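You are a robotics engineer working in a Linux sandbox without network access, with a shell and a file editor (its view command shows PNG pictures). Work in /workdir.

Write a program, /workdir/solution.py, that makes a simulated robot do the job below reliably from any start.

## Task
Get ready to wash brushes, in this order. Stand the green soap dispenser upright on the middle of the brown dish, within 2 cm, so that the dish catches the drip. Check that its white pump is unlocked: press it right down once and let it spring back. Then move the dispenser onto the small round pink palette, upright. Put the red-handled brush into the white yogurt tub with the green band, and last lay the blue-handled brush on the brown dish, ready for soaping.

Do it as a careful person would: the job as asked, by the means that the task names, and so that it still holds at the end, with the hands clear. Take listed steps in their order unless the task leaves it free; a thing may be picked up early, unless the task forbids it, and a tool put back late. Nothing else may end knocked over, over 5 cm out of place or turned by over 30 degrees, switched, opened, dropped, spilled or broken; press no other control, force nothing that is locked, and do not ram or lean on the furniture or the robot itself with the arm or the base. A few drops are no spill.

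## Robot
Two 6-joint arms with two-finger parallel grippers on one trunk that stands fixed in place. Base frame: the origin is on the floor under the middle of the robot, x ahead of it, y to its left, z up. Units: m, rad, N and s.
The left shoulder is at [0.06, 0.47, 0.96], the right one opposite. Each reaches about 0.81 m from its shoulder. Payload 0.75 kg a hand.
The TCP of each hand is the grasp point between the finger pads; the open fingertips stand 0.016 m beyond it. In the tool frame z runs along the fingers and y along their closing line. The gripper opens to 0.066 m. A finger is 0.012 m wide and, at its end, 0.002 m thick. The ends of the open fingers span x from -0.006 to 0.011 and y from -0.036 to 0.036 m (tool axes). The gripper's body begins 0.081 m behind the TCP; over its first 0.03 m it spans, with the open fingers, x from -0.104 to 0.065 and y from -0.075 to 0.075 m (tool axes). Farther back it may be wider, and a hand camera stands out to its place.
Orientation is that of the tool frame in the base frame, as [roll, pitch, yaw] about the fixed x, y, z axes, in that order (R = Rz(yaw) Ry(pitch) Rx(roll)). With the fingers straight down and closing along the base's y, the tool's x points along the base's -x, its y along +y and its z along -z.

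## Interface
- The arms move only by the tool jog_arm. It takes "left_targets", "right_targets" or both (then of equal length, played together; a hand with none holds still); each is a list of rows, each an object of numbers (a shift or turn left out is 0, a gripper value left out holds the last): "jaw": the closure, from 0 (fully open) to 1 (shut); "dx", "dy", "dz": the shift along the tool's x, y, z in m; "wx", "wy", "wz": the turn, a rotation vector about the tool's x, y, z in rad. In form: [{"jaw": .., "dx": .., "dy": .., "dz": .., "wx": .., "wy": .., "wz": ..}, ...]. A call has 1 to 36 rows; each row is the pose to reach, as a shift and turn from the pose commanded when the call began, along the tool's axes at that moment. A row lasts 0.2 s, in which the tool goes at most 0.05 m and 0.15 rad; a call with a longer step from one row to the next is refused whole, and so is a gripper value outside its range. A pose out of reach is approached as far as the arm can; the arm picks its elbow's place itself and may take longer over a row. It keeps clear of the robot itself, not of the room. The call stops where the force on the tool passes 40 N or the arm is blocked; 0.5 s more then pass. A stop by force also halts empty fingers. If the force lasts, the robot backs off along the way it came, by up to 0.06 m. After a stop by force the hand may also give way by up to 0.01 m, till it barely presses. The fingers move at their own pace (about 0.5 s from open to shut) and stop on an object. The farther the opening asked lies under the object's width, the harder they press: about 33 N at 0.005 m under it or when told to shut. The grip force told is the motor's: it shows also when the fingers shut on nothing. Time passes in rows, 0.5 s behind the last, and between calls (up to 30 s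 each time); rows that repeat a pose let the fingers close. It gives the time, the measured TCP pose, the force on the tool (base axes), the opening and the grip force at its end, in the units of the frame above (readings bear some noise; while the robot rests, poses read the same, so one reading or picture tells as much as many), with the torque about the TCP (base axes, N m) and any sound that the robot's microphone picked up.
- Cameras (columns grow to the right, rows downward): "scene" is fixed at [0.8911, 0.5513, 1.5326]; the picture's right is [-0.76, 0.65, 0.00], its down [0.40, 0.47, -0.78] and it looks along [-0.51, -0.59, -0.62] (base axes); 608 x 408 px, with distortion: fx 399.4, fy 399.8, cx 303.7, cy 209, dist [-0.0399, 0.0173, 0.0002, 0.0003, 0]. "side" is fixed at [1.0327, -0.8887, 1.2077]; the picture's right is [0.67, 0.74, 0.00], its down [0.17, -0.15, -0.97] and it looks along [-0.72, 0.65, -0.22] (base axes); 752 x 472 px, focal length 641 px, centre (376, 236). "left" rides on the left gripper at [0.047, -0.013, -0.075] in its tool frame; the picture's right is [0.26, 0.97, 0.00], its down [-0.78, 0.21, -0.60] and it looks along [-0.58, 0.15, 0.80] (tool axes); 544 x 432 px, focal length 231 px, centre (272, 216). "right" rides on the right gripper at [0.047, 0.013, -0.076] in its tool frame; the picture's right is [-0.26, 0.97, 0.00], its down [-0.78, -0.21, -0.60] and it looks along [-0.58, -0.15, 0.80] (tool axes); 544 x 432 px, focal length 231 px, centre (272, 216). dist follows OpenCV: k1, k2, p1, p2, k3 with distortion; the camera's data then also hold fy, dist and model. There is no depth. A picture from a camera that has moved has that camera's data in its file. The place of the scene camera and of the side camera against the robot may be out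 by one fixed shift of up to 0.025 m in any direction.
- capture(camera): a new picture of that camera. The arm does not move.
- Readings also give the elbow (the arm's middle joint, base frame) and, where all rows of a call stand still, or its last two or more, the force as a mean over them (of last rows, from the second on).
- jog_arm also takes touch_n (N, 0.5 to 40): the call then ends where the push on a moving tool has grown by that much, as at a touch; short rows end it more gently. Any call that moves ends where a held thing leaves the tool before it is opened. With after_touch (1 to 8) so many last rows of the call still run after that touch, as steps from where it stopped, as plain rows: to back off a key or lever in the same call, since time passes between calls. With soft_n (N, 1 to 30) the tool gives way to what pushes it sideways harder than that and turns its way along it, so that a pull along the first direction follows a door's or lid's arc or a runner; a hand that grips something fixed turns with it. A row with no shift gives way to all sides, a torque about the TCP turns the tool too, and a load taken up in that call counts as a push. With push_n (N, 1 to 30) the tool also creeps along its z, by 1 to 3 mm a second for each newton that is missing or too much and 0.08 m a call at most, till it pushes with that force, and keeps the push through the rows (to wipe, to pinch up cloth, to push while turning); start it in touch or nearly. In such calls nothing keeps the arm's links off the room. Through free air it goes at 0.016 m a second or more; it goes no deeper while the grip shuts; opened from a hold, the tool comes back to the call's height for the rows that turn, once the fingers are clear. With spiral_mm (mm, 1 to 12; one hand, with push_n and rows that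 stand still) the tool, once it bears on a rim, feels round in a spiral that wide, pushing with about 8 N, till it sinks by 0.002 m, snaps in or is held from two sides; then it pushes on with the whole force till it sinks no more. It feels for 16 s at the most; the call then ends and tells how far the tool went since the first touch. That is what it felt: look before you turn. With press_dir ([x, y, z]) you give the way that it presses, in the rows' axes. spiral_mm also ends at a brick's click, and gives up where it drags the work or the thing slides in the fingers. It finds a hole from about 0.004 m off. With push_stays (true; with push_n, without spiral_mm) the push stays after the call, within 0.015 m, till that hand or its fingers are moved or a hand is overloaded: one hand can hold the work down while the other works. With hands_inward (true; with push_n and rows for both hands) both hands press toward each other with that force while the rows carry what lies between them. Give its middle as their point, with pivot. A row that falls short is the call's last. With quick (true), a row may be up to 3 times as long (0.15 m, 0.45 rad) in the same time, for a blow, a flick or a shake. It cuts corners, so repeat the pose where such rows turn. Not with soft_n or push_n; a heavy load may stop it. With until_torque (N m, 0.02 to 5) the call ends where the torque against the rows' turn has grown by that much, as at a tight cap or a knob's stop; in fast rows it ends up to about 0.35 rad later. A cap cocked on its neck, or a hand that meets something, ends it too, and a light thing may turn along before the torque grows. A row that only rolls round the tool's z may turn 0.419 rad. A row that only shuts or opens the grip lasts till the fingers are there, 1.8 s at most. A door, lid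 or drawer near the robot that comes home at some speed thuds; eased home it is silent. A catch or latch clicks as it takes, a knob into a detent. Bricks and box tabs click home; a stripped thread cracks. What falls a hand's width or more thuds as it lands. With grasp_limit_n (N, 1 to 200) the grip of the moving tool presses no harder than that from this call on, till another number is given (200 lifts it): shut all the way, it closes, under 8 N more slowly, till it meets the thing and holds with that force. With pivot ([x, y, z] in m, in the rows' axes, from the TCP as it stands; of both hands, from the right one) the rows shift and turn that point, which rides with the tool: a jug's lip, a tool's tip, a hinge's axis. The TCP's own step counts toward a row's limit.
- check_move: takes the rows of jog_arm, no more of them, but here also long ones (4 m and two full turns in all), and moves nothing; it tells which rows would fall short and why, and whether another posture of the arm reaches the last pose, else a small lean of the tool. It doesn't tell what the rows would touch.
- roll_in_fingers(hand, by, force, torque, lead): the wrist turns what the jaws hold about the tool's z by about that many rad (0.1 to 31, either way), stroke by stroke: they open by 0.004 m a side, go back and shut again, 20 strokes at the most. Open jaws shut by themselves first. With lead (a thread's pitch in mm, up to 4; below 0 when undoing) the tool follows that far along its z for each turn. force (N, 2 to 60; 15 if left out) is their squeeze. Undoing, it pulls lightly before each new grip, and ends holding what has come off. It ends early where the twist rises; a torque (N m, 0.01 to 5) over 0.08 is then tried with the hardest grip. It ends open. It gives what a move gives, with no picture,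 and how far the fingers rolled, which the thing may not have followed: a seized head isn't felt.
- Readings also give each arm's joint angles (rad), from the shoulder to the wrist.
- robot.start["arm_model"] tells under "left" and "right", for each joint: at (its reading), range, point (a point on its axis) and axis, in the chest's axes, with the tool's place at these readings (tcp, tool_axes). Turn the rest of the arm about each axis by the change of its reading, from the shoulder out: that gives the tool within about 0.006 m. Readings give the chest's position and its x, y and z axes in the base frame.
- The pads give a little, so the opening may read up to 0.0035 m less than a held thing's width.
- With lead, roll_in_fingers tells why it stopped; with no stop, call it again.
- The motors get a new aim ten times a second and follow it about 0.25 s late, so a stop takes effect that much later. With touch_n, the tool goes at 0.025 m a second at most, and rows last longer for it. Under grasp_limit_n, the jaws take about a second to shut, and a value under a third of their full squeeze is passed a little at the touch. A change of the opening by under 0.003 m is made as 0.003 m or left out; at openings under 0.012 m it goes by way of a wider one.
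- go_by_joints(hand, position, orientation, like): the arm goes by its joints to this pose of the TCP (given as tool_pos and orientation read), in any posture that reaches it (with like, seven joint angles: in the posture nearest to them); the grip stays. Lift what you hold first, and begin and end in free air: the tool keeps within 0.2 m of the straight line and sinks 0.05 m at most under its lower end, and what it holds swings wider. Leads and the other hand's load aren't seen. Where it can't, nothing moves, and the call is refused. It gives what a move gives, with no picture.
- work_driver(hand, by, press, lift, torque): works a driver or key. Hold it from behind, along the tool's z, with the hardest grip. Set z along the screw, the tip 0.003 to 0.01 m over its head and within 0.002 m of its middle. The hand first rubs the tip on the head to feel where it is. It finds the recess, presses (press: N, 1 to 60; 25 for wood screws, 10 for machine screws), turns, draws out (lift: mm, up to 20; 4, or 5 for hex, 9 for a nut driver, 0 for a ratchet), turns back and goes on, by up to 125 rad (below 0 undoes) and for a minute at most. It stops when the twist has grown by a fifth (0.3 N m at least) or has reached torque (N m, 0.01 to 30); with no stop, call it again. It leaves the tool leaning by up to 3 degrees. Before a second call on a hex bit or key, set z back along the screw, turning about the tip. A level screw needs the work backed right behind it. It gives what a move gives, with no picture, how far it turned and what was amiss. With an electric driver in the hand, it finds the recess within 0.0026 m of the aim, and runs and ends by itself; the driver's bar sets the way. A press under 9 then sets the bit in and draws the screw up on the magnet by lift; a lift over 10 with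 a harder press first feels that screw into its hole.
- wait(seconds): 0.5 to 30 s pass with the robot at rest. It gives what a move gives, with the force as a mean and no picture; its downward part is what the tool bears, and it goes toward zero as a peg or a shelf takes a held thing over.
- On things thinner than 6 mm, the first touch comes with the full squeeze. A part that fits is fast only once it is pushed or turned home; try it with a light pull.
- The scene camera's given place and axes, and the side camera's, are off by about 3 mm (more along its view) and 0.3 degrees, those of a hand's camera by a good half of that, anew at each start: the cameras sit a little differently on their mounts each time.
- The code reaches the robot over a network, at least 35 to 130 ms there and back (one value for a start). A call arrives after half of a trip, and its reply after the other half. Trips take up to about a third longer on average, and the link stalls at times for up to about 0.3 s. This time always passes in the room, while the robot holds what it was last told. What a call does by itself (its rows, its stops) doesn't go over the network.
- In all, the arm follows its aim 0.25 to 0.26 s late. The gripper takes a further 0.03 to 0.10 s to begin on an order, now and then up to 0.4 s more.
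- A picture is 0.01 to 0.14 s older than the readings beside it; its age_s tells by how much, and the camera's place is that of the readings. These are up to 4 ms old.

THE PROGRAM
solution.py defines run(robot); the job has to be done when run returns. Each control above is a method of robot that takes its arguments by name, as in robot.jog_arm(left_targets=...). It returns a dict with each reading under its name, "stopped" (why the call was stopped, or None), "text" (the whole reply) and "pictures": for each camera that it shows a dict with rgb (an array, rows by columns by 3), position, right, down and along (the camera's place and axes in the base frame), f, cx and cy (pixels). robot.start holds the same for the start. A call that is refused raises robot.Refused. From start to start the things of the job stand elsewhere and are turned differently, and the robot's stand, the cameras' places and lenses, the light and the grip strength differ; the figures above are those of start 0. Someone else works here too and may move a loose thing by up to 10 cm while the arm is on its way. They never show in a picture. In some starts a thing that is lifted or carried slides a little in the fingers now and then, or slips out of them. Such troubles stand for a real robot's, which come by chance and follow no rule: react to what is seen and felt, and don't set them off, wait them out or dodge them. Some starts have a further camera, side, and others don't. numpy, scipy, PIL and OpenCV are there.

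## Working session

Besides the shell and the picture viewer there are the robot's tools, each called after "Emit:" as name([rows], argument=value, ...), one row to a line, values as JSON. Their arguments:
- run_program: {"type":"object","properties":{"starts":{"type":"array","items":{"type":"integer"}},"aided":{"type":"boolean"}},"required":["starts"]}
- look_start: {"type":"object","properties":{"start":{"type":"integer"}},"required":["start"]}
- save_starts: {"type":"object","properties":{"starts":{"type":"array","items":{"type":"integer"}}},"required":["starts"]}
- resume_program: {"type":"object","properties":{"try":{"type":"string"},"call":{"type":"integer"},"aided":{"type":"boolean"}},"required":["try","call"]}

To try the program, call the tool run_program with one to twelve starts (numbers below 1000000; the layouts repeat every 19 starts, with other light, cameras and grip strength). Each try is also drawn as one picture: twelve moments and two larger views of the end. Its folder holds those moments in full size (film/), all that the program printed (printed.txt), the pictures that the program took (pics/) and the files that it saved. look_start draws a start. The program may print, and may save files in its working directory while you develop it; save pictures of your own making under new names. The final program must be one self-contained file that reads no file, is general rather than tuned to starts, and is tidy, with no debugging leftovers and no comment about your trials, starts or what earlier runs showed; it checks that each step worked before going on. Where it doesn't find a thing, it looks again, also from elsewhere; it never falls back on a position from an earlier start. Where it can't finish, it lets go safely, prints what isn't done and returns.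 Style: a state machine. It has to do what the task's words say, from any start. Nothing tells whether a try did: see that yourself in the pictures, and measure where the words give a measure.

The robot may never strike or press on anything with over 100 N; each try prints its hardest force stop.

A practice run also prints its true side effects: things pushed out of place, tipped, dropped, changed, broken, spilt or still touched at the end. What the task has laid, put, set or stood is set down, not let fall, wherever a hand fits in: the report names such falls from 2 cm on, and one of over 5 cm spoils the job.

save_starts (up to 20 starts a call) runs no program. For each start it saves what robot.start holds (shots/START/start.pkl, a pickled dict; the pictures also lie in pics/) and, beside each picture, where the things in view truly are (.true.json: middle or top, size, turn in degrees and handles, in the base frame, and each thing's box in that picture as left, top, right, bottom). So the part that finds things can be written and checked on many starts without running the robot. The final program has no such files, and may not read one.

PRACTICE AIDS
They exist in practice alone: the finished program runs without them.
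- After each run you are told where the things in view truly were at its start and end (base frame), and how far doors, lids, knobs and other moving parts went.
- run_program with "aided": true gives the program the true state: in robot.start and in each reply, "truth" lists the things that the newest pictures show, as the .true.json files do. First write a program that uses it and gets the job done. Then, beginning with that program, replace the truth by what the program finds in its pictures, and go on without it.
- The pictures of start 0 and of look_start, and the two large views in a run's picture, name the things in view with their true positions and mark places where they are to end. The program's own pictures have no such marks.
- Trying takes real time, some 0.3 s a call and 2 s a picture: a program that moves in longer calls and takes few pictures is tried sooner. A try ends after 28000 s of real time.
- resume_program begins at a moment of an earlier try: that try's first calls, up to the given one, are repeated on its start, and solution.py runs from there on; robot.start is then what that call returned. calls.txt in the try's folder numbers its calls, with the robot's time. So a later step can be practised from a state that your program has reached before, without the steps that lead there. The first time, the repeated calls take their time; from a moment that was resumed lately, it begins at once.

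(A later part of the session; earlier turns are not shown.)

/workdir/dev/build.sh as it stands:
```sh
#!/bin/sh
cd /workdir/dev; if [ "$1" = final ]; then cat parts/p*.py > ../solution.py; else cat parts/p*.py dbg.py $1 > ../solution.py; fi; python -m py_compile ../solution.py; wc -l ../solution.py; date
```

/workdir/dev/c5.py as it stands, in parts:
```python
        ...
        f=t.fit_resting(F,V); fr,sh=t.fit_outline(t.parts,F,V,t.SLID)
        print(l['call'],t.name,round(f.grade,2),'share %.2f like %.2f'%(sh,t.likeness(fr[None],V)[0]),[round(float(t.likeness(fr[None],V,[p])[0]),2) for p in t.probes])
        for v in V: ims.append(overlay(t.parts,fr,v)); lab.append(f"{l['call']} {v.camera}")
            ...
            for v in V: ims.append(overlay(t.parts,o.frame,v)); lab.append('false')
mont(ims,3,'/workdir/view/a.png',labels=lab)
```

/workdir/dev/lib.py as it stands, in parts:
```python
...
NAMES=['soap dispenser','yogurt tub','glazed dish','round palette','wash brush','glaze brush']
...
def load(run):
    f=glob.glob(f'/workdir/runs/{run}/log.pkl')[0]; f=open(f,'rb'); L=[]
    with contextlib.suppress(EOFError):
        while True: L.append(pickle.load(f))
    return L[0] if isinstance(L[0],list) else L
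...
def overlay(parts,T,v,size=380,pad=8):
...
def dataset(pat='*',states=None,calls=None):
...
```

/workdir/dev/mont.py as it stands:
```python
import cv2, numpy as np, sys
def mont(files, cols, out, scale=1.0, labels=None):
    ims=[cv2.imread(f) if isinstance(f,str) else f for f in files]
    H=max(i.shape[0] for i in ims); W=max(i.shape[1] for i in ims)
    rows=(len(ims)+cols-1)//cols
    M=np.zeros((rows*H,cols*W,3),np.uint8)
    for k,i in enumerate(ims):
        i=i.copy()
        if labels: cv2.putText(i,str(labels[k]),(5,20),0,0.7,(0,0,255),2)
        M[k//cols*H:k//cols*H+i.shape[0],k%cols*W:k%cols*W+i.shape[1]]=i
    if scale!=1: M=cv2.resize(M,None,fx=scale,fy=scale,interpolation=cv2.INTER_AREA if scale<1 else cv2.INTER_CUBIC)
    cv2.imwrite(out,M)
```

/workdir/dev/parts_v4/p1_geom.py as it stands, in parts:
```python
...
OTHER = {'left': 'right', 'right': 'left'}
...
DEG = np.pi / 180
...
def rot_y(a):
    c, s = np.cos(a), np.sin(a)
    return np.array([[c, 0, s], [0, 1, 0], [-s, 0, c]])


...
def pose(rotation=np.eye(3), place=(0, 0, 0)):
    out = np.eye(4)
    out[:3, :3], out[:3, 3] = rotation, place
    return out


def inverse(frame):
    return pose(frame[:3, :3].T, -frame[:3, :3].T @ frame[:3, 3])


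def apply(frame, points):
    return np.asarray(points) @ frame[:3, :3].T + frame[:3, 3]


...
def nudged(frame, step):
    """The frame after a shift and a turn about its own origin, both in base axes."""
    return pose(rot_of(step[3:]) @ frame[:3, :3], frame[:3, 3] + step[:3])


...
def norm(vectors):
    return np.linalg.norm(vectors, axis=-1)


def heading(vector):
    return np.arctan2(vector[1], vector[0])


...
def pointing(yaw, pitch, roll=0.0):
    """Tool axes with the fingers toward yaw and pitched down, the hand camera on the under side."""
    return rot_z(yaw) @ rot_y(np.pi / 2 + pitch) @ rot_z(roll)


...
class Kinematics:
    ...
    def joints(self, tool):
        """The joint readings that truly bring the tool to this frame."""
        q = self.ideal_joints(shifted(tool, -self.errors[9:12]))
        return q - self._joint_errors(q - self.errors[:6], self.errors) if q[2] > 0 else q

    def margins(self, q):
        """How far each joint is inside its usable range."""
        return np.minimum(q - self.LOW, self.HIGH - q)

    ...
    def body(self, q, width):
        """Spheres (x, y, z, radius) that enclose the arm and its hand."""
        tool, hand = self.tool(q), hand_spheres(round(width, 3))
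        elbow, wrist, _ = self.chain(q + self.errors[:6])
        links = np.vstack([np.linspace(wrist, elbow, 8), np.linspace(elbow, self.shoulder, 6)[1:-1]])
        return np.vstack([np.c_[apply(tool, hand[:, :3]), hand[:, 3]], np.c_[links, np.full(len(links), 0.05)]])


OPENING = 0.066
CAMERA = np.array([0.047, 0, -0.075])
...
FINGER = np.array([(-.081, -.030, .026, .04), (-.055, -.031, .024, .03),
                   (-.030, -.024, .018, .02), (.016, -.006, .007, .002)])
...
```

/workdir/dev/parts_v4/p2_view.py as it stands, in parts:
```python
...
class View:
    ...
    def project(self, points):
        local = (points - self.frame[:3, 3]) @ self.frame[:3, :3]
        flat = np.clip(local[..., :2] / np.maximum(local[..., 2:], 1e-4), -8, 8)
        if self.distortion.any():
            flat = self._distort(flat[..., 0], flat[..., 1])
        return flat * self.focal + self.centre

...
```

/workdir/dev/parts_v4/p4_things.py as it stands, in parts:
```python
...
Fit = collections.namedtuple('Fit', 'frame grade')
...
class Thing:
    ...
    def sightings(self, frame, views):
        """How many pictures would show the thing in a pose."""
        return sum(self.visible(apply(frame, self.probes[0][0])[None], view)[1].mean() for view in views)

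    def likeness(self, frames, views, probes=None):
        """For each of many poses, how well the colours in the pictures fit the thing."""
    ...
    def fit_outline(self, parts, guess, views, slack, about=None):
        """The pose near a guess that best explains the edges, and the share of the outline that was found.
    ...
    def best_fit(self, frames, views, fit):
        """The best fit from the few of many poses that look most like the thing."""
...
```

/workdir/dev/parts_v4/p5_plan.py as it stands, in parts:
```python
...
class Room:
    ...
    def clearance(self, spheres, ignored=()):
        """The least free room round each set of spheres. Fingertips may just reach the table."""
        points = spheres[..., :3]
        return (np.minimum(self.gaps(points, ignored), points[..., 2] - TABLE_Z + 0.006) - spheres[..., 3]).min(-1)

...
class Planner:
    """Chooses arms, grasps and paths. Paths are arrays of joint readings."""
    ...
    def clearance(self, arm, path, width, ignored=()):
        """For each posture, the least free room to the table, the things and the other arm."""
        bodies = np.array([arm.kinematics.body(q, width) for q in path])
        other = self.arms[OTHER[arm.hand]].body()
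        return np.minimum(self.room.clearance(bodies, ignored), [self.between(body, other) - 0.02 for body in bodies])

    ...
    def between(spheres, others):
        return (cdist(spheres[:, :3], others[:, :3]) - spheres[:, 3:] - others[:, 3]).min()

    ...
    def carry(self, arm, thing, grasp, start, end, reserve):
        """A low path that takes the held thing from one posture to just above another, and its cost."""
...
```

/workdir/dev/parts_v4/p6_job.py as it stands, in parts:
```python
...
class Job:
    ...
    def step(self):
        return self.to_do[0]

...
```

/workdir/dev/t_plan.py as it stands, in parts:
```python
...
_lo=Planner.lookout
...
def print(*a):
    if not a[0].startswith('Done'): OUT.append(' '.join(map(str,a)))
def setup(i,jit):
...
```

```bash
cd /workdir/dev; ./build.sh final; python sm.py 023; awk '/Done: stand the dispenser on the palette/{p=1} /Done: put the red/{p=0} p' ../runs/023_start54/notes.txt | grep -v "find \(soap\|blue\|brown\|pink\)" | cut -c1-190 | head -90
```

```text
1847 ../solution.py
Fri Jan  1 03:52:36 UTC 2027
023_start35 Rtcas|Lpi|Rtcas|Ltcas|Ltcas|k wall=408,231MB so0.80 yo0.89 br0.81 pi0.85 re0.86 bl0.98
    46:redERR8@1.03 68:redERR7@1.05 120:redERR8@0.97 129:redERR8@0.98 141:redERR9@0.98
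023_start54 Rtcas|Lpi|Rtcas|LtcasLtcasLtcas|Ltcas|k wall=663,230MB so0.66 yo0.63 br0.82 pi0.67 re0.67 bl1.02
    105:redERR26@0.75 116:red~0.30 126:redERR13@0.90 141:red~0.00
92 PRINT Done: stand the dispenser on the palette.
92 STATE CHOOSE t=156 cpu=33 wall=286
92   plan left grasp (-72.7 0.0 12.9) [ 0.21  0.   -0.98] goal (570.2 227.9 879.1) [-0.29  0.74  1.52 -0.22  0.87  1.68] [-0.75  0.78  1.24  1.2   1.17  0.87]
92 STATE TAKE t=156 cpu=34 wall=287
93     move r (310.1 -388.9 1141.6) miss (-0.1 -0.8 -3.1 -4.5 12.8 -1.4) F [-7.3, -1.1, -8.4] load 0.0 w 0.0657
94     move l (477.9 328.1 868.5) miss (0.2 0.9 1.1 -1.0 -3.6 1.7) F [-0.1, 0.3, 4.6] load 0.0 w 0.066
96   find yogurt tub 0.93  (571.0 206.1 844.0) yaw 2 tilt 0.0 err (-3.0 0.1 0.0) tyaw 80.0 ttilt 0
96   find red brush 0.92  (459.2 240.9 786.0) yaw -102 tilt 0.0 err (-3.8 -1.1 0.0) tyaw -102.0 ttilt 0
97     move l (475.0 315.2 816.3) miss (-0.3 -0.4 -0.3 -0.9 -4.7 -2.4) F [-0.3, 1.1, 4.8] load 0.0 w 0.036
98     move l (474.3 312.5 797.7) miss (-0.3 0.5 -1.3 4.2 3.6 1.3) F [-1.3, 1.2, 6.1] load 0.0 w 0.036
100   find red brush 0.67  (459.6 242.7 786.0) yaw -102 tilt 0.0 err (-3.4 0.7 0.0) tyaw -102.0 ttilt 0
101     grip l 0.0126 27.6 (475.1 311.7 797.6) [-0.29  0.75  1.51 -0.23  0.86  1.68]
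101 STATE CARRY t=177 cpu=36 wall=319
102     move l (563.0 253.3 1089.8) miss (-0.3 0.1 -2.9 -6.4 6.4 1.7) F [3.0, -2.8, 5.8] load 0.0 w 0.0126
102 STATE AIM t=182 cpu=36 wall=330
103     TRUE wash brush [0.574, 0.227, 1.024] -90.0 71 [0.929, 1.119] None
105   find yogurt tub 1.02  (570.9 207.3 844.0) yaw 3 tilt 0.0 err (-3.1 1.3 0.0) tyaw 80.0 ttilt 0
105   find red brush 0.75  (592.8 253.5 1024.0) yaw -28 tilt 94.2 err (18.8 26.5 -0.0) tyaw -90.0 ttilt 71
105   in hand moved (22.5 25.9 2.7 294.5 -284.6 141.4)
105 STATE SET_DOWN t=182 cpu=38 wall=335
106     move l (561.7 250.7 1086.5) miss (0.0 -0.6 1.0 -1.6 -2.8 -3.7) F [-1.4, 0.6, -8.2] load 0.0 w 0.0126
107     move l (562.0 251.4 958.7) miss (0.4 0.1 1.5 -5.0 -0.1 6.2) F [1.7, -2.2, 7.3] load 0.0 w 0.0111
108     move l (561.6 250.8 946.3) miss (-0.1 -0.5 -0.9 -4.3 1.1 3.9) F [3.9, -2.7, 7.8] load 0.0 w 0.0111
109     move l (561.6 251.1 945.4) miss (-0.1 -0.2 -0.8 -0.0 -1.7 0.2) F [3.0, -1.4, 6.3] load 0.0 w 0.0111
110     TRUE wash brush [0.532, 0.2, 0.918] -126.0 20 [0.881, 0.955] None
111   find yogurt tub 0.88  (570.9 207.3 844.0) yaw 3 tilt 0.0 err (-5.1 0.3 0.0) tyaw 62.0 ttilt 0
112     grip l 0.0361 0.0 (560.9 251.0 942.3) [-0.62  0.67  1.24  0.72  0.95  1.3 ]
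113     move l (523.0 233.5 997.6) miss (1.0 -0.7 -0.4 -4.5 -0.6 -0.8) F [3.1, -0.4, -7.5] load 0.0 w 0.0361
114     TRUE wash brush [0.533, 0.235, 0.786] -113.0 180 [0.78, 0.792] None
114     TRUE yogurt tub [0.579, 0.207, 0.844] 61.0 0 [0.78, 0.908] None
116   find yogurt tub 1.00  (575.2 208.2 844.0) yaw 5 tilt 0.0 err (-3.8 1.2 0.0) tyaw 61.0 ttilt 0
116   find red brush 0.30 UNSEEN (570.9 229.1 879.1) yaw -90 tilt 71.3 err (37.9 -5.9 93.1) tyaw -113.0 ttilt 180
116   find red brush 1.07  (529.4 235.6 786.0) yaw -113 tilt 0.0 err (-3.6 0.6 0.0) tyaw -113.0 ttilt 180
116 STATE CHOOSE t=199 cpu=40 wall=374
116   plan left grasp (70.7 -0.0 14.4) [-0.56  0.   -0.83] goal (460.0 200.0 786.0) [-0.81  1.21  0.71  0.59  1.47 -2.09] [-0.24  0.74  1.66 -0.81  0.78  1.98]
116 STATE TAKE t=199 cpu=55 wall=390
117     move r (306.2 -61.3 1083.1) miss (1.7 -0.8 -0.4 -7.2 -7.4 -0.8) F [-4.8, -8.5, -2.8] load 0.0 w 0.0657
120     move l (488.6 131.4 861.9) miss (1.4 -2.8 3.4 -14.1 -8.5 3.5) F [4.2, -4.0, 5.4] load 0.0 w 0.066
122   find yogurt tub 0.95  (575.4 208.1 844.0) yaw 5 tilt 0.0 err (-3.6 1.1 0.0) tyaw 61.0 ttilt 0
122   find red brush 1.01  (529.7 235.5 786.0) yaw -113 tilt 0.0 err (-3.3 0.5 0.0) tyaw -113.0 ttilt 180
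123     move l (497.8 160.2 815.3) miss (-1.0 -0.7 -0.1 -5.0 2.9 1.0) F [3.8, -5.0, 4.4] load 0.0 w 0.036
124     move l (501.6 169.8 799.5) miss (-1.0 -0.3 -0.9 -2.2 2.6 6.1) F [-2.2, -0.6, 4.8] load 0.0 w 0.036
126   find red brush 0.90  (534.8 248.3 786.0) yaw -113 tilt 0.0 err (1.8 13.3 0.0) tyaw -113.0 ttilt 180
127     grip l 0.0249 28.5 (501.5 170.9 797.9) [-0.81  1.21  0.71  0.59  1.47 -2.1 ]
127 STATE CARRY t=239 cpu=57 wall=455
129     move l (460.5 271.3 810.3) miss (-0.8 0.7 -2.4 7.5 2.1 3.7) F [-13.6, 1.3, 4.1] load 0.0 w 0.0249
129 STATE AIM t=251 cpu=57 wall=479
130     TRUE wash brush [0.463, 0.198, 0.795] 90.0 177 [0.784, 0.805] None
132   find yogurt tub 0.96  (575.7 208.2 844.0) yaw 5 tilt 0.0 err (-3.3 1.2 0.0) tyaw 61.0 ttilt 0
132   find red brush 1.03  (459.8 199.1 795.2) yaw 90 tilt 2.2 err (-3.2 1.1 0.2) tyaw 90.0 ttilt 177
132   in hand moved (0.4 -1.8 -2.6 31.6 -1.3 -10.3)
132 STATE SET_DOWN t=251 cpu=58 wall=482
133     move l (460.2 274.2 812.7) miss (0.1 1.6 -0.4 3.3 -6.4 -1.7) F [13.8, -4.3, -8.6] load 0.0 w 0.0249
134     move l (459.1 273.1 808.0) miss (-1.0 0.4 -0.2 -0.7 -0.9 -7.3) F [-11.6, 3.9, 5.7] load 0.0 w 0.0249
135     move l (460.4 272.5 798.4) miss (0.2 -0.2 0.2 1.7 -2.7 -5.3) F [-9.8, 3.1, 5.4] load 0.0 w 0.0249
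136     move l (461.4 272.1 798.1) miss (1.2 -0.5 0.9 2.8 -6.7 -0.4) F [4.5, 0.8, 6.3] load 0.0 w 0.0249
137     grip l 0.036 0.0 (462.1 272.5 798.1) [-0.22  0.74  1.68 -0.87  0.78  2.04]
138     move l (460.8 313.4 854.4) miss (-0.0 -0.2 -0.4 4.7 0.4 -2.7) F [-1.8, -1.3, -8.9] load 0.0 w 0.0362
139     TRUE wash brush [0.464, 0.199, 0.786] 90.0 180 [0.78, 0.792] None
141   find yogurt tub 0.96  (575.5 207.5 844.0) yaw 2 tilt 0.0 err (-3.5 0.5 0.0) tyaw 61.0 ttilt 0
141   find red brush 0.00 UNSEEN (460.0 200.0 786.0) yaw 90 tilt 0.0 err (-4.0 1.0 0.0) tyaw 90.0 ttilt 180
141   find red brush 1.08  (461.0 198.6 786.0) yaw 90 tilt 0.0 err (-3.0 -0.4 0.0) tyaw 90.0 ttilt 180
141 STATE CHOOSE t=263 cpu=60 wall=505
141   plan left grasp (-87.0 -0.0 11.0) [-0.  0. -1.] goal (583.9 187.3 879.1) [-0.75  1.03  0.95  0.05  1.14  0.83] [-0.32  0.78  1.22 -1.27  0.76  1.72]
141 STATE TAKE t=263 cpu=61 wall=506
142     move r (416.5 -21.7 1188.5) miss (-0.8 -0.0 -0.3 -4.3 3.8 3.2) F [-15.6, -18.5, -16.6] load 0.0 w 0.0657
143     move l (460.2 111.4 866.7) miss (-0.9 -0.2 -0.3 0.7 0.7 1.8) F [-16.2, 15.8, 0.0] load 0.0 w 0.066
145   find yogurt tub 1.01  (575.8 207.9 844.0) yaw 3 tilt 0.0 err (-3.2 0.9 0.0) tyaw 61.0 ttilt 0
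145   find red brush 1.20  (461.0 199.5 786.0) yaw 90 tilt 0.0 err (-3.0 0.5 0.0) tyaw 90.0 ttilt 180
146     move l (463.1 112.7 815.5) miss (1.6 0.1 0.5 3.9 -2.5 -1.0) F [3.7, -3.6, 4.7] load 0.0 w 0.036
147     move l (462.7 112.8 814.6) miss (1.2 0.3 -0.4 -0.2 -0.6 -0.8) F [17.1, -16.6, -4.1] load 0.0 w 0.036
148     move l (461.0 112.6 797.4) miss (-0.5 0.1 0.4 -0.6 1.0 -1.0) F [3.0, -2.1, 6.2] load 0.0 w 0.036
150   find red brush 1.17  (461.1 199.6 786.0) yaw 90 tilt 0.0 err (-2.9 0.6 0.0) tyaw 90.0 ttilt 180
151     grip l 0.0126 27.1 (460.3 112.5 796.2) [-0.75  1.03  0.95  0.04  1.14  0.83]
151 STATE CARRY t=285 cpu=63 wall=542
153     move l (627.3 206.8 1106.4) miss (-0.7 0.1 -1.4 0.6 6.8 5.1) F [1.1, -2.9, 5.9] load 0.0 w 0.0126
153 STATE AIM t=293 cpu=63 wall=558
154     TRUE wash brush [0.602, 0.206, 1.023] 179.0 115 [0.93, 1.116] None
156   find yogurt tub 0.71  (575.8 207.9 844.0) yaw 3 tilt 0.0 err (-3.2 0.9 0.0) tyaw 61.0 ttilt 0
156   find red brush 0.94  (598.0 207.5 1024.1) yaw 179 tilt 64.5 err (-4.0 0.5 1.1) tyaw 179.0 ttilt 115
156   in hand moved (1.7 -0.4 -0.3 8.7 -33.5 -6.6)
156 STATE SET_DOWN t=293 cpu=64 wall=561
157     move l (628.6 208.4 1098.7) miss (-0.5 0.3 -0.7 1.0 3.4 5.7) F [-16.5, 11.8, -6.4] load 0.0 w 0.0126
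158     move l (628.6 209.0 970.4) miss (-0.5 0.9 -0.1 -1.1 0.3 6.2) F [2.8, -2.4, 5.3] load 0.0 w 0.0126
159     move l (629.3 208.7 960.3) miss (0.1 0.6 -0.2 -1.5 1.0 6.4) F [2.2, -2.6, 5.0] load 0.0 w 0.0126
160     move l (629.1 208.2 958.4) miss (-0.0 0.1 -1.1 -1.5 1.7 3.6) F [-1.3, -1.7, 4.5] load 0.0 w 0.0126
161     TRUE wash brush [0.601, 0.206, 0.877] -179.0 117 [0.785, 0.968] None
162   find yogurt tub 0.63  (575.8 207.9 844.0) yaw 3 tilt 0.0 err (-3.2 0.9 0.0) tyaw 61.0 ttilt 0
163     grip l 0.0356 0.1 (629.0 208.2 957.1) [-0.61  0.73  1.3   1.38  0.5  -1.63]
164     move l (567.7 208.8 990.1) miss (-0.2 0.5 -1.1 -1.1 5.2 1.0) F [14.0, -9.4, -4.8] load 0.0 w 0.0356
```

```bash
cd /workdir/dev; export OMP_NUM_THREADS=1; python mkset.py 018 023 | tail -3; cat > h1.py <<'E'
"""Collects in-hand looks of brushes with their right pose."""
exec(open('lib.py').read())
out={}
for run,l,J,V in dataset('*',states=['AI']):
    S=pickle.load(open(f'/workdir/runs/{run}/snap.pkl','rb'))
    for k in (4,5):
        t=J.things[k]; tr=l['truth'].get(NAMES[k])
        F=[f for i,n,f in S if n==t.name and i==l['call']+len(V)-1]
        hold=[(r['camera'],J.arms[r['camera']].kinematics.tool(r['q'])) for r in l['views'] if r['camera']!='scene' and .006<r['width']<.027]
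        if not F or not hold or F[-1] is None or tr is None: continue
        T=F[-1]; hand,tool=hold[0]
        if run=='023_start54' and l['call']==103: T=nudged(T,-np.array([22.5,25.9,2.7,294.5,-284.6,141.4])/1e3)
        if norm(apply(inverse(T),tool[:3,3])[1:])>.025: continue
        if norm(T[:3,3]-tr['centre'])>.011: print('skip',run,l['call'],T[:3,3]-tr['centre']); continue
        out[run,l['call']]=(k,T,hand,tool)
pickle.dump(out,open('held.pkl','wb')); print(len(out))
E
python h1.py; cat > h2.py <<'E'
exec(open('lib.py').read())
H=pickle.load(open('held.pkl','rb')); R=[]
for run in sorted({r for r,c in H})[int(sys.argv[1])::2]:
  for run,l,J,V in dataset(run,calls=[c for r,c in H if r==run]):
    k,T,hand,tool=H[run,l['call']]; t=J.things[k]
    if T[2,3]<.9: continue
    fit_held=functools.partial(t.fit,slack=(0.01,0.002,0.01,0.02,0.15,0.02),about=tool)
    hold,slides=inverse(tool)@T,np.linspace(-.04,.04,11)
    F=np.array([tool@pose(rot_y(s),(x,0,z))@hold for s in np.linspace(-1.2,1.2,31) for x in slides for z in slides])
    tip=lambda f:norm(apply(f,(.1,0,0))-apply(T,(.1,0,0)))
    def ff(g,v):
        f=fit_held(g,v); return f if tip(f.frame)>.02 else Fit(f.frame,0)
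    F=F[[tip(f)>.03 for f in F]]; s=''
    for W in (V,[v for v in V if v.camera!=OTHER[hand]]):
        a=fit_held(T,W); b=t.best_fit(F,W,ff); s+=' | %.2f %3.0f  %.2f %s'%(a.grade,tip(a.frame)*1e3,b.grade,'BAD' if b.grade>a.grade+.05 and a.grade<.88 else '   ')
    print(f"{run[1:3]}s{run[9:]}:{l['call']}",s,' '.join('%.1f'%t.sightings(T,[v]) for v in V),flush=True)
E
python h2.py 0 > o1 & python h2.py 1 > o2; wait; sort o1 o2
```

```text
018_start44 27 
023_start35 27 
023_start54 36 
skip 013_start17 152 [ 0.0092 -0.0035  0.0106]
75
10s1:111  | 1.12   0  0.65     | 1.10   5  0.63     1.0 1.0 0.2
10s1:90  | 0.74   1  0.47     | 0.74   1  0.47     1.0 0.2 0.0
10s5:91  | 0.93   0  0.66     | 0.77  13  0.62     0.7 0.2 1.0
10s7:89  | 0.86   0  0.47     | 0.68   1  0.59     1.0 0.5 0.9
10s9:90  | 0.84   0  0.56     | 0.76   1  0.76     1.0 0.3 0.9
11s10:114  | 0.87   0  0.48     | 0.87   0  0.48     0.9 0.5 0.0
11s11:91  | 0.53   6  0.58 BAD | 0.53   6  0.58 BAD 1.0 0.5 0.0
11s11:95  | 0.54   6  0.58     | 0.54   6  0.58     1.0 0.5 0.0
11s11:99  | 0.60   4  0.59     | 0.60   4  0.59     1.0 0.5 0.0
11s12:116  | 0.89   0  0.59     | 0.96   2  0.95     1.0 0.2 1.0
11s13:96  | 1.01   0  0.91     | 1.01   0  0.91     1.0 0.2 0.0
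11s14:109  | 0.93   0  0.55     | 0.94   1  0.79     0.4 0.4 1.0
11s8:95  | 0.87   0  0.69     | 0.76   5  0.78     1.0 0.2 0.8
14s23:127  | 0.96   0  0.74     | 0.96   1  0.99     1.0 0.5 0.9
14s27:152  | 0.74   0  0.56     | 0.59   1  0.60     1.0 0.2 0.9
14s28:120  | 1.03   0  0.42     | 1.00   2  0.63     1.0 0.3 0.9
14s37:121  | 0.93   0  0.47     | 1.06   1  0.97     1.0 0.5 1.0
15s20:101  | 0.76   3  0.43     | 0.76   3  0.43     1.0 0.3 0.0
15s21:103  | 0.83   0  0.54     | 0.79   2  0.56     1.0 0.5 0.9
15s22:126  | 0.98   0  0.58     | 1.06   0  0.67     1.0 0.2 0.9
15s24:104  | 0.79   1  0.54     | 0.71   2  0.53     1.0 0.3 0.9
15s25:103  | 0.68   2  0.66     | 0.68   2  0.66     1.0 0.4 0.0
15s26:111  | 1.01   0  0.75     | 0.97   3  0.75     1.0 0.5 0.9
15s29:127  | 0.89   0  0.66     | 0.89   0  0.66     1.0 0.4 0.0
15s30:106  | 0.91   1  0.67     | 0.91   1  0.67     1.0 0.4 0.0
15s30:110  | 0.74   0  0.60     | 0.74   0  0.60     1.0 0.3 0.0
16s8:213  | 0.81   0  0.56     | 0.86   5  0.78     0.9 0.2 1.0
18s44:105  | 0.82   0  0.64     | 0.82   0  0.64     1.0 0.4 0.0
23s35:103  | 1.02   2  0.62     | 1.02   2  0.62     1.0 0.2 0.0
23s54:103  | 0.30   4  0.77 BAD | 0.30   4  0.77 BAD 1.0 0.2 0.0
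23s54:154  | 0.94   0  0.55     | 0.75   2  0.59     0.8 0.5 0.9
```

```bash
cd /workdir/dev; cat > h3.py <<'E'
exec(open('lib.py').read())
H=pickle.load(open('held.pkl','rb')); ims=[]
for a in sys.argv[1:]:
  r,c=a.split(':')
  for run,l,J,V in dataset('0'+r.replace('s','_start'),calls=[int(c)]):
    k,T,hand,tool=H[run,l['call']]; t=J.things[k]
    for v in V:
        if v.camera==OTHER[hand]: continue
        print(a,v.camera,[round(float(t.likeness(T[None],[v],[p])[0]),2) for p in t.probes],'share %.2f'%t.fit_outline(t.parts,T,[v],(1e-4,)*6)[1],'along %.0f'%(np.arccos(abs(T[:3,0]@(T[:3,3]-v.frame[:3,3]))/norm(T[:3,3]-v.frame[:3,3]))/DEG))
        ims.append(overlay(t.parts,T,v,400,15))
        if v.camera==hand:
            v.rgb[...,1]+=v.colours['robot']*.4; ims.append(overlay(t.parts,T,v,400,15))
mont(ims,3,'/workdir/view/a.png')
E
python h3.py 23s54:103 11s11:91 15s25:103
```

```text
23s54:103 scene [0.41, 0.0, -0.07, -0.32, -0.15] share 0.50 along 8
23s54:103 left [0.4, 0.0, 0.0, 0.0, 0.0] share 0.19 along 30
11s11:91 scene [0.35, 0.02, 0.0, 0.0, -0.01] share 0.39 along 29
11s11:91 left [0.63, 0.0, 0.0, 0.0, 0.0] share 0.00 along 83
15s25:103 scene [0.78, 0.04, -0.15, -0.07, 0.0] share 0.71 along 30
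15s25:103 left [0.56, 0.0, 0.0, 0.0, 0.0] share 0.00 along 88
```

View /workdir/view/a.png

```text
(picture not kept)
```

```bash
cd /workdir/dev; cat > x.py <<'E'
exec(open('lib.py').read())
ims=[]
for run,l,J,V in dataset('023_start54',calls=[95,103,114]):
    for v,r in zip(V,l['views']):
        if v.camera!='left': continue
        im=np.ascontiguousarray((255*(v.rgb[...,::-1]/255).clip(0,1)**.6).astype(np.uint8))
        for off,col in ((0,(0,0,255)),(.006,(0,255,0)),(.012,(255,255,0))):
            for side in (1,-1):
                for c in (1,2):
                    P=np.array([(f[c],side*(r['width']/2+off*o),f[0]) for f,o in zip(FINGER,(1,1,.65,0))])
                    cv2.polylines(im,[v.project(apply(v.frame@inverse(v.mount),P)).astype(np.int32)],False,col,1)
        ims.append(im)
mont(ims,3,'/workdir/view/a.png')
E
python x.py; cat > x2.py <<'E'
import sys; sys.argv=['x','0','[]']
exec(open('t_plan.py').read())
def lookout(self,plan,target,e=False):
    p=_lo(self,plan,target,e); arm=self.arms[OTHER[plan.arm.hand]]
    if p is None or np.allclose(p[-1],arm.rest):
        postures=np.vstack([plan.approach,plan.carry,plan.retreat]); sweep=np.vstack([plan.arm.kinematics.body(q,0)[-30:] for q in postures[::2]]); working=plan.arm.kinematics.body(plan.carry[-1],0); facing=heading(target-arm.kinematics.shoulder); C=collections.Counter()
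        for distance,turn,pitch in itertools.product((.32,.4,.5),(0,25,-25,50,-50),(40,28,55)):
            yaw=facing+turn*DEG; sight=pointing(yaw,pitch*DEG)[:,2]; tool=pose(pointing(yaw,(pitch+18)*DEG),target-distance*sight)@pose(place=-CAMERA); q=arm.kinematics.joints(tool)
            ray=np.c_[target-np.linspace(.08,distance,12)[:,None]*sight,np.full(12,.02)]; m=arm.kinematics.margins(q)
            C['j%d'%m.argmin() if m.min()<=self.FAIR else 'clear' if self.clearance(arm,[q],OPENING)[0]<=.04 else 'sweep' if self.between(arm.kinematics.body(q,OPENING),sweep)<=.07 else 'ray' if self.between(ray,working)<=0 else 'room' if self.room.clearance(ray)<=0 else 'transit']+=1
        builtins.print(i,J.step.words[:22],target.round(2),dict(C))
    return p
Planner.lookout=lookout
for i in range(19): setup(i,0).run()
E
OMP_NUM_THREADS=1 python x2.py
```

```text
1 put the red brush into [0.62 0.22 1.02] {'j2': 44, 'clear': 1}
6 put the red brush into [0.64 0.14 1.02] {'j2': 43, 'clear': 2}
11 stand the dispenser on [ 0.52 -0.19  0.9 ] {'clear': 11, 'j2': 33, 'room': 1}
11 put the red brush into [0.64 0.19 1.03] {'j2': 44, 'ray': 1}
13 put the red brush into [0.57 0.27 1.02] {'j2': 44, 'clear': 1}
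17 stand the dispenser on [ 0.39 -0.28  0.9 ] {'j2': 34, 'clear': 9, 'ray': 2}
```

View /workdir/view/a.png

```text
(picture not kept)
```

```bash
cd /workdir; ls; ls dev dev/parts; wc -l dev/parts/*; cmp solution.py dev/final_022.py && echo same; cat dev/build.sh
```

```text
__pycache__
dev
pics
runs
shots
solution.py
start0
view
dev:
an1.py
an10.py
an11.py
an2.py
an3.py
an4.py
an5.py
an6.py
an7.py
an8.py
an9.py
base0.py
build.sh
c2.py
c3.py
c4.py
c5.py
c6.py
c7.py
c8.py
cam0.py
cl.py
data
dbg.py
drop.py
e1.py
e2.py
e3.py
e4.py
ed.py
final_022.py
g6.pkl
gt3.pkl
h1.py
h2.py
h3.py
held.pkl
lib.py
m1.py
m2.py
m3.py
map0.pkl
mkset.py
mont.py
o1
o1.npy
o2
parts
parts_old
parts_v1
parts_v2
parts_v3
parts_v4
pr.py
res.py
shape.py
sm.py
t2.py
t3.py
t4.py
t_adj.py
t_cal.py
t_det.py
t_fall.py
t_lie.py
t_mem.py
t_plan.py
tf.sh
tmap.py
tp.sh
unused.py
x.py
x1.py
x2.py

dev/parts:
p1_geom.py
p2_view.py
p3_arm.py
p4_things.py
p5_plan.py
p6_job.py
  241 dev/parts/p1_geom.py
  271 dev/parts/p2_view.py
  166 dev/parts/p3_arm.py
  465 dev/parts/p4_things.py
  271 dev/parts/p5_plan.py
  433 dev/parts/p6_job.py
 1847 total
same
#!/bin/sh
cd /workdir/dev; if [ "$1" = final ]; then cat parts/p*.py > ../solution.py; else cat parts/p*.py dbg.py $1 > ../solution.py; fi; python -m py_compile ../solution.py; wc -l ../solution.py; date
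```

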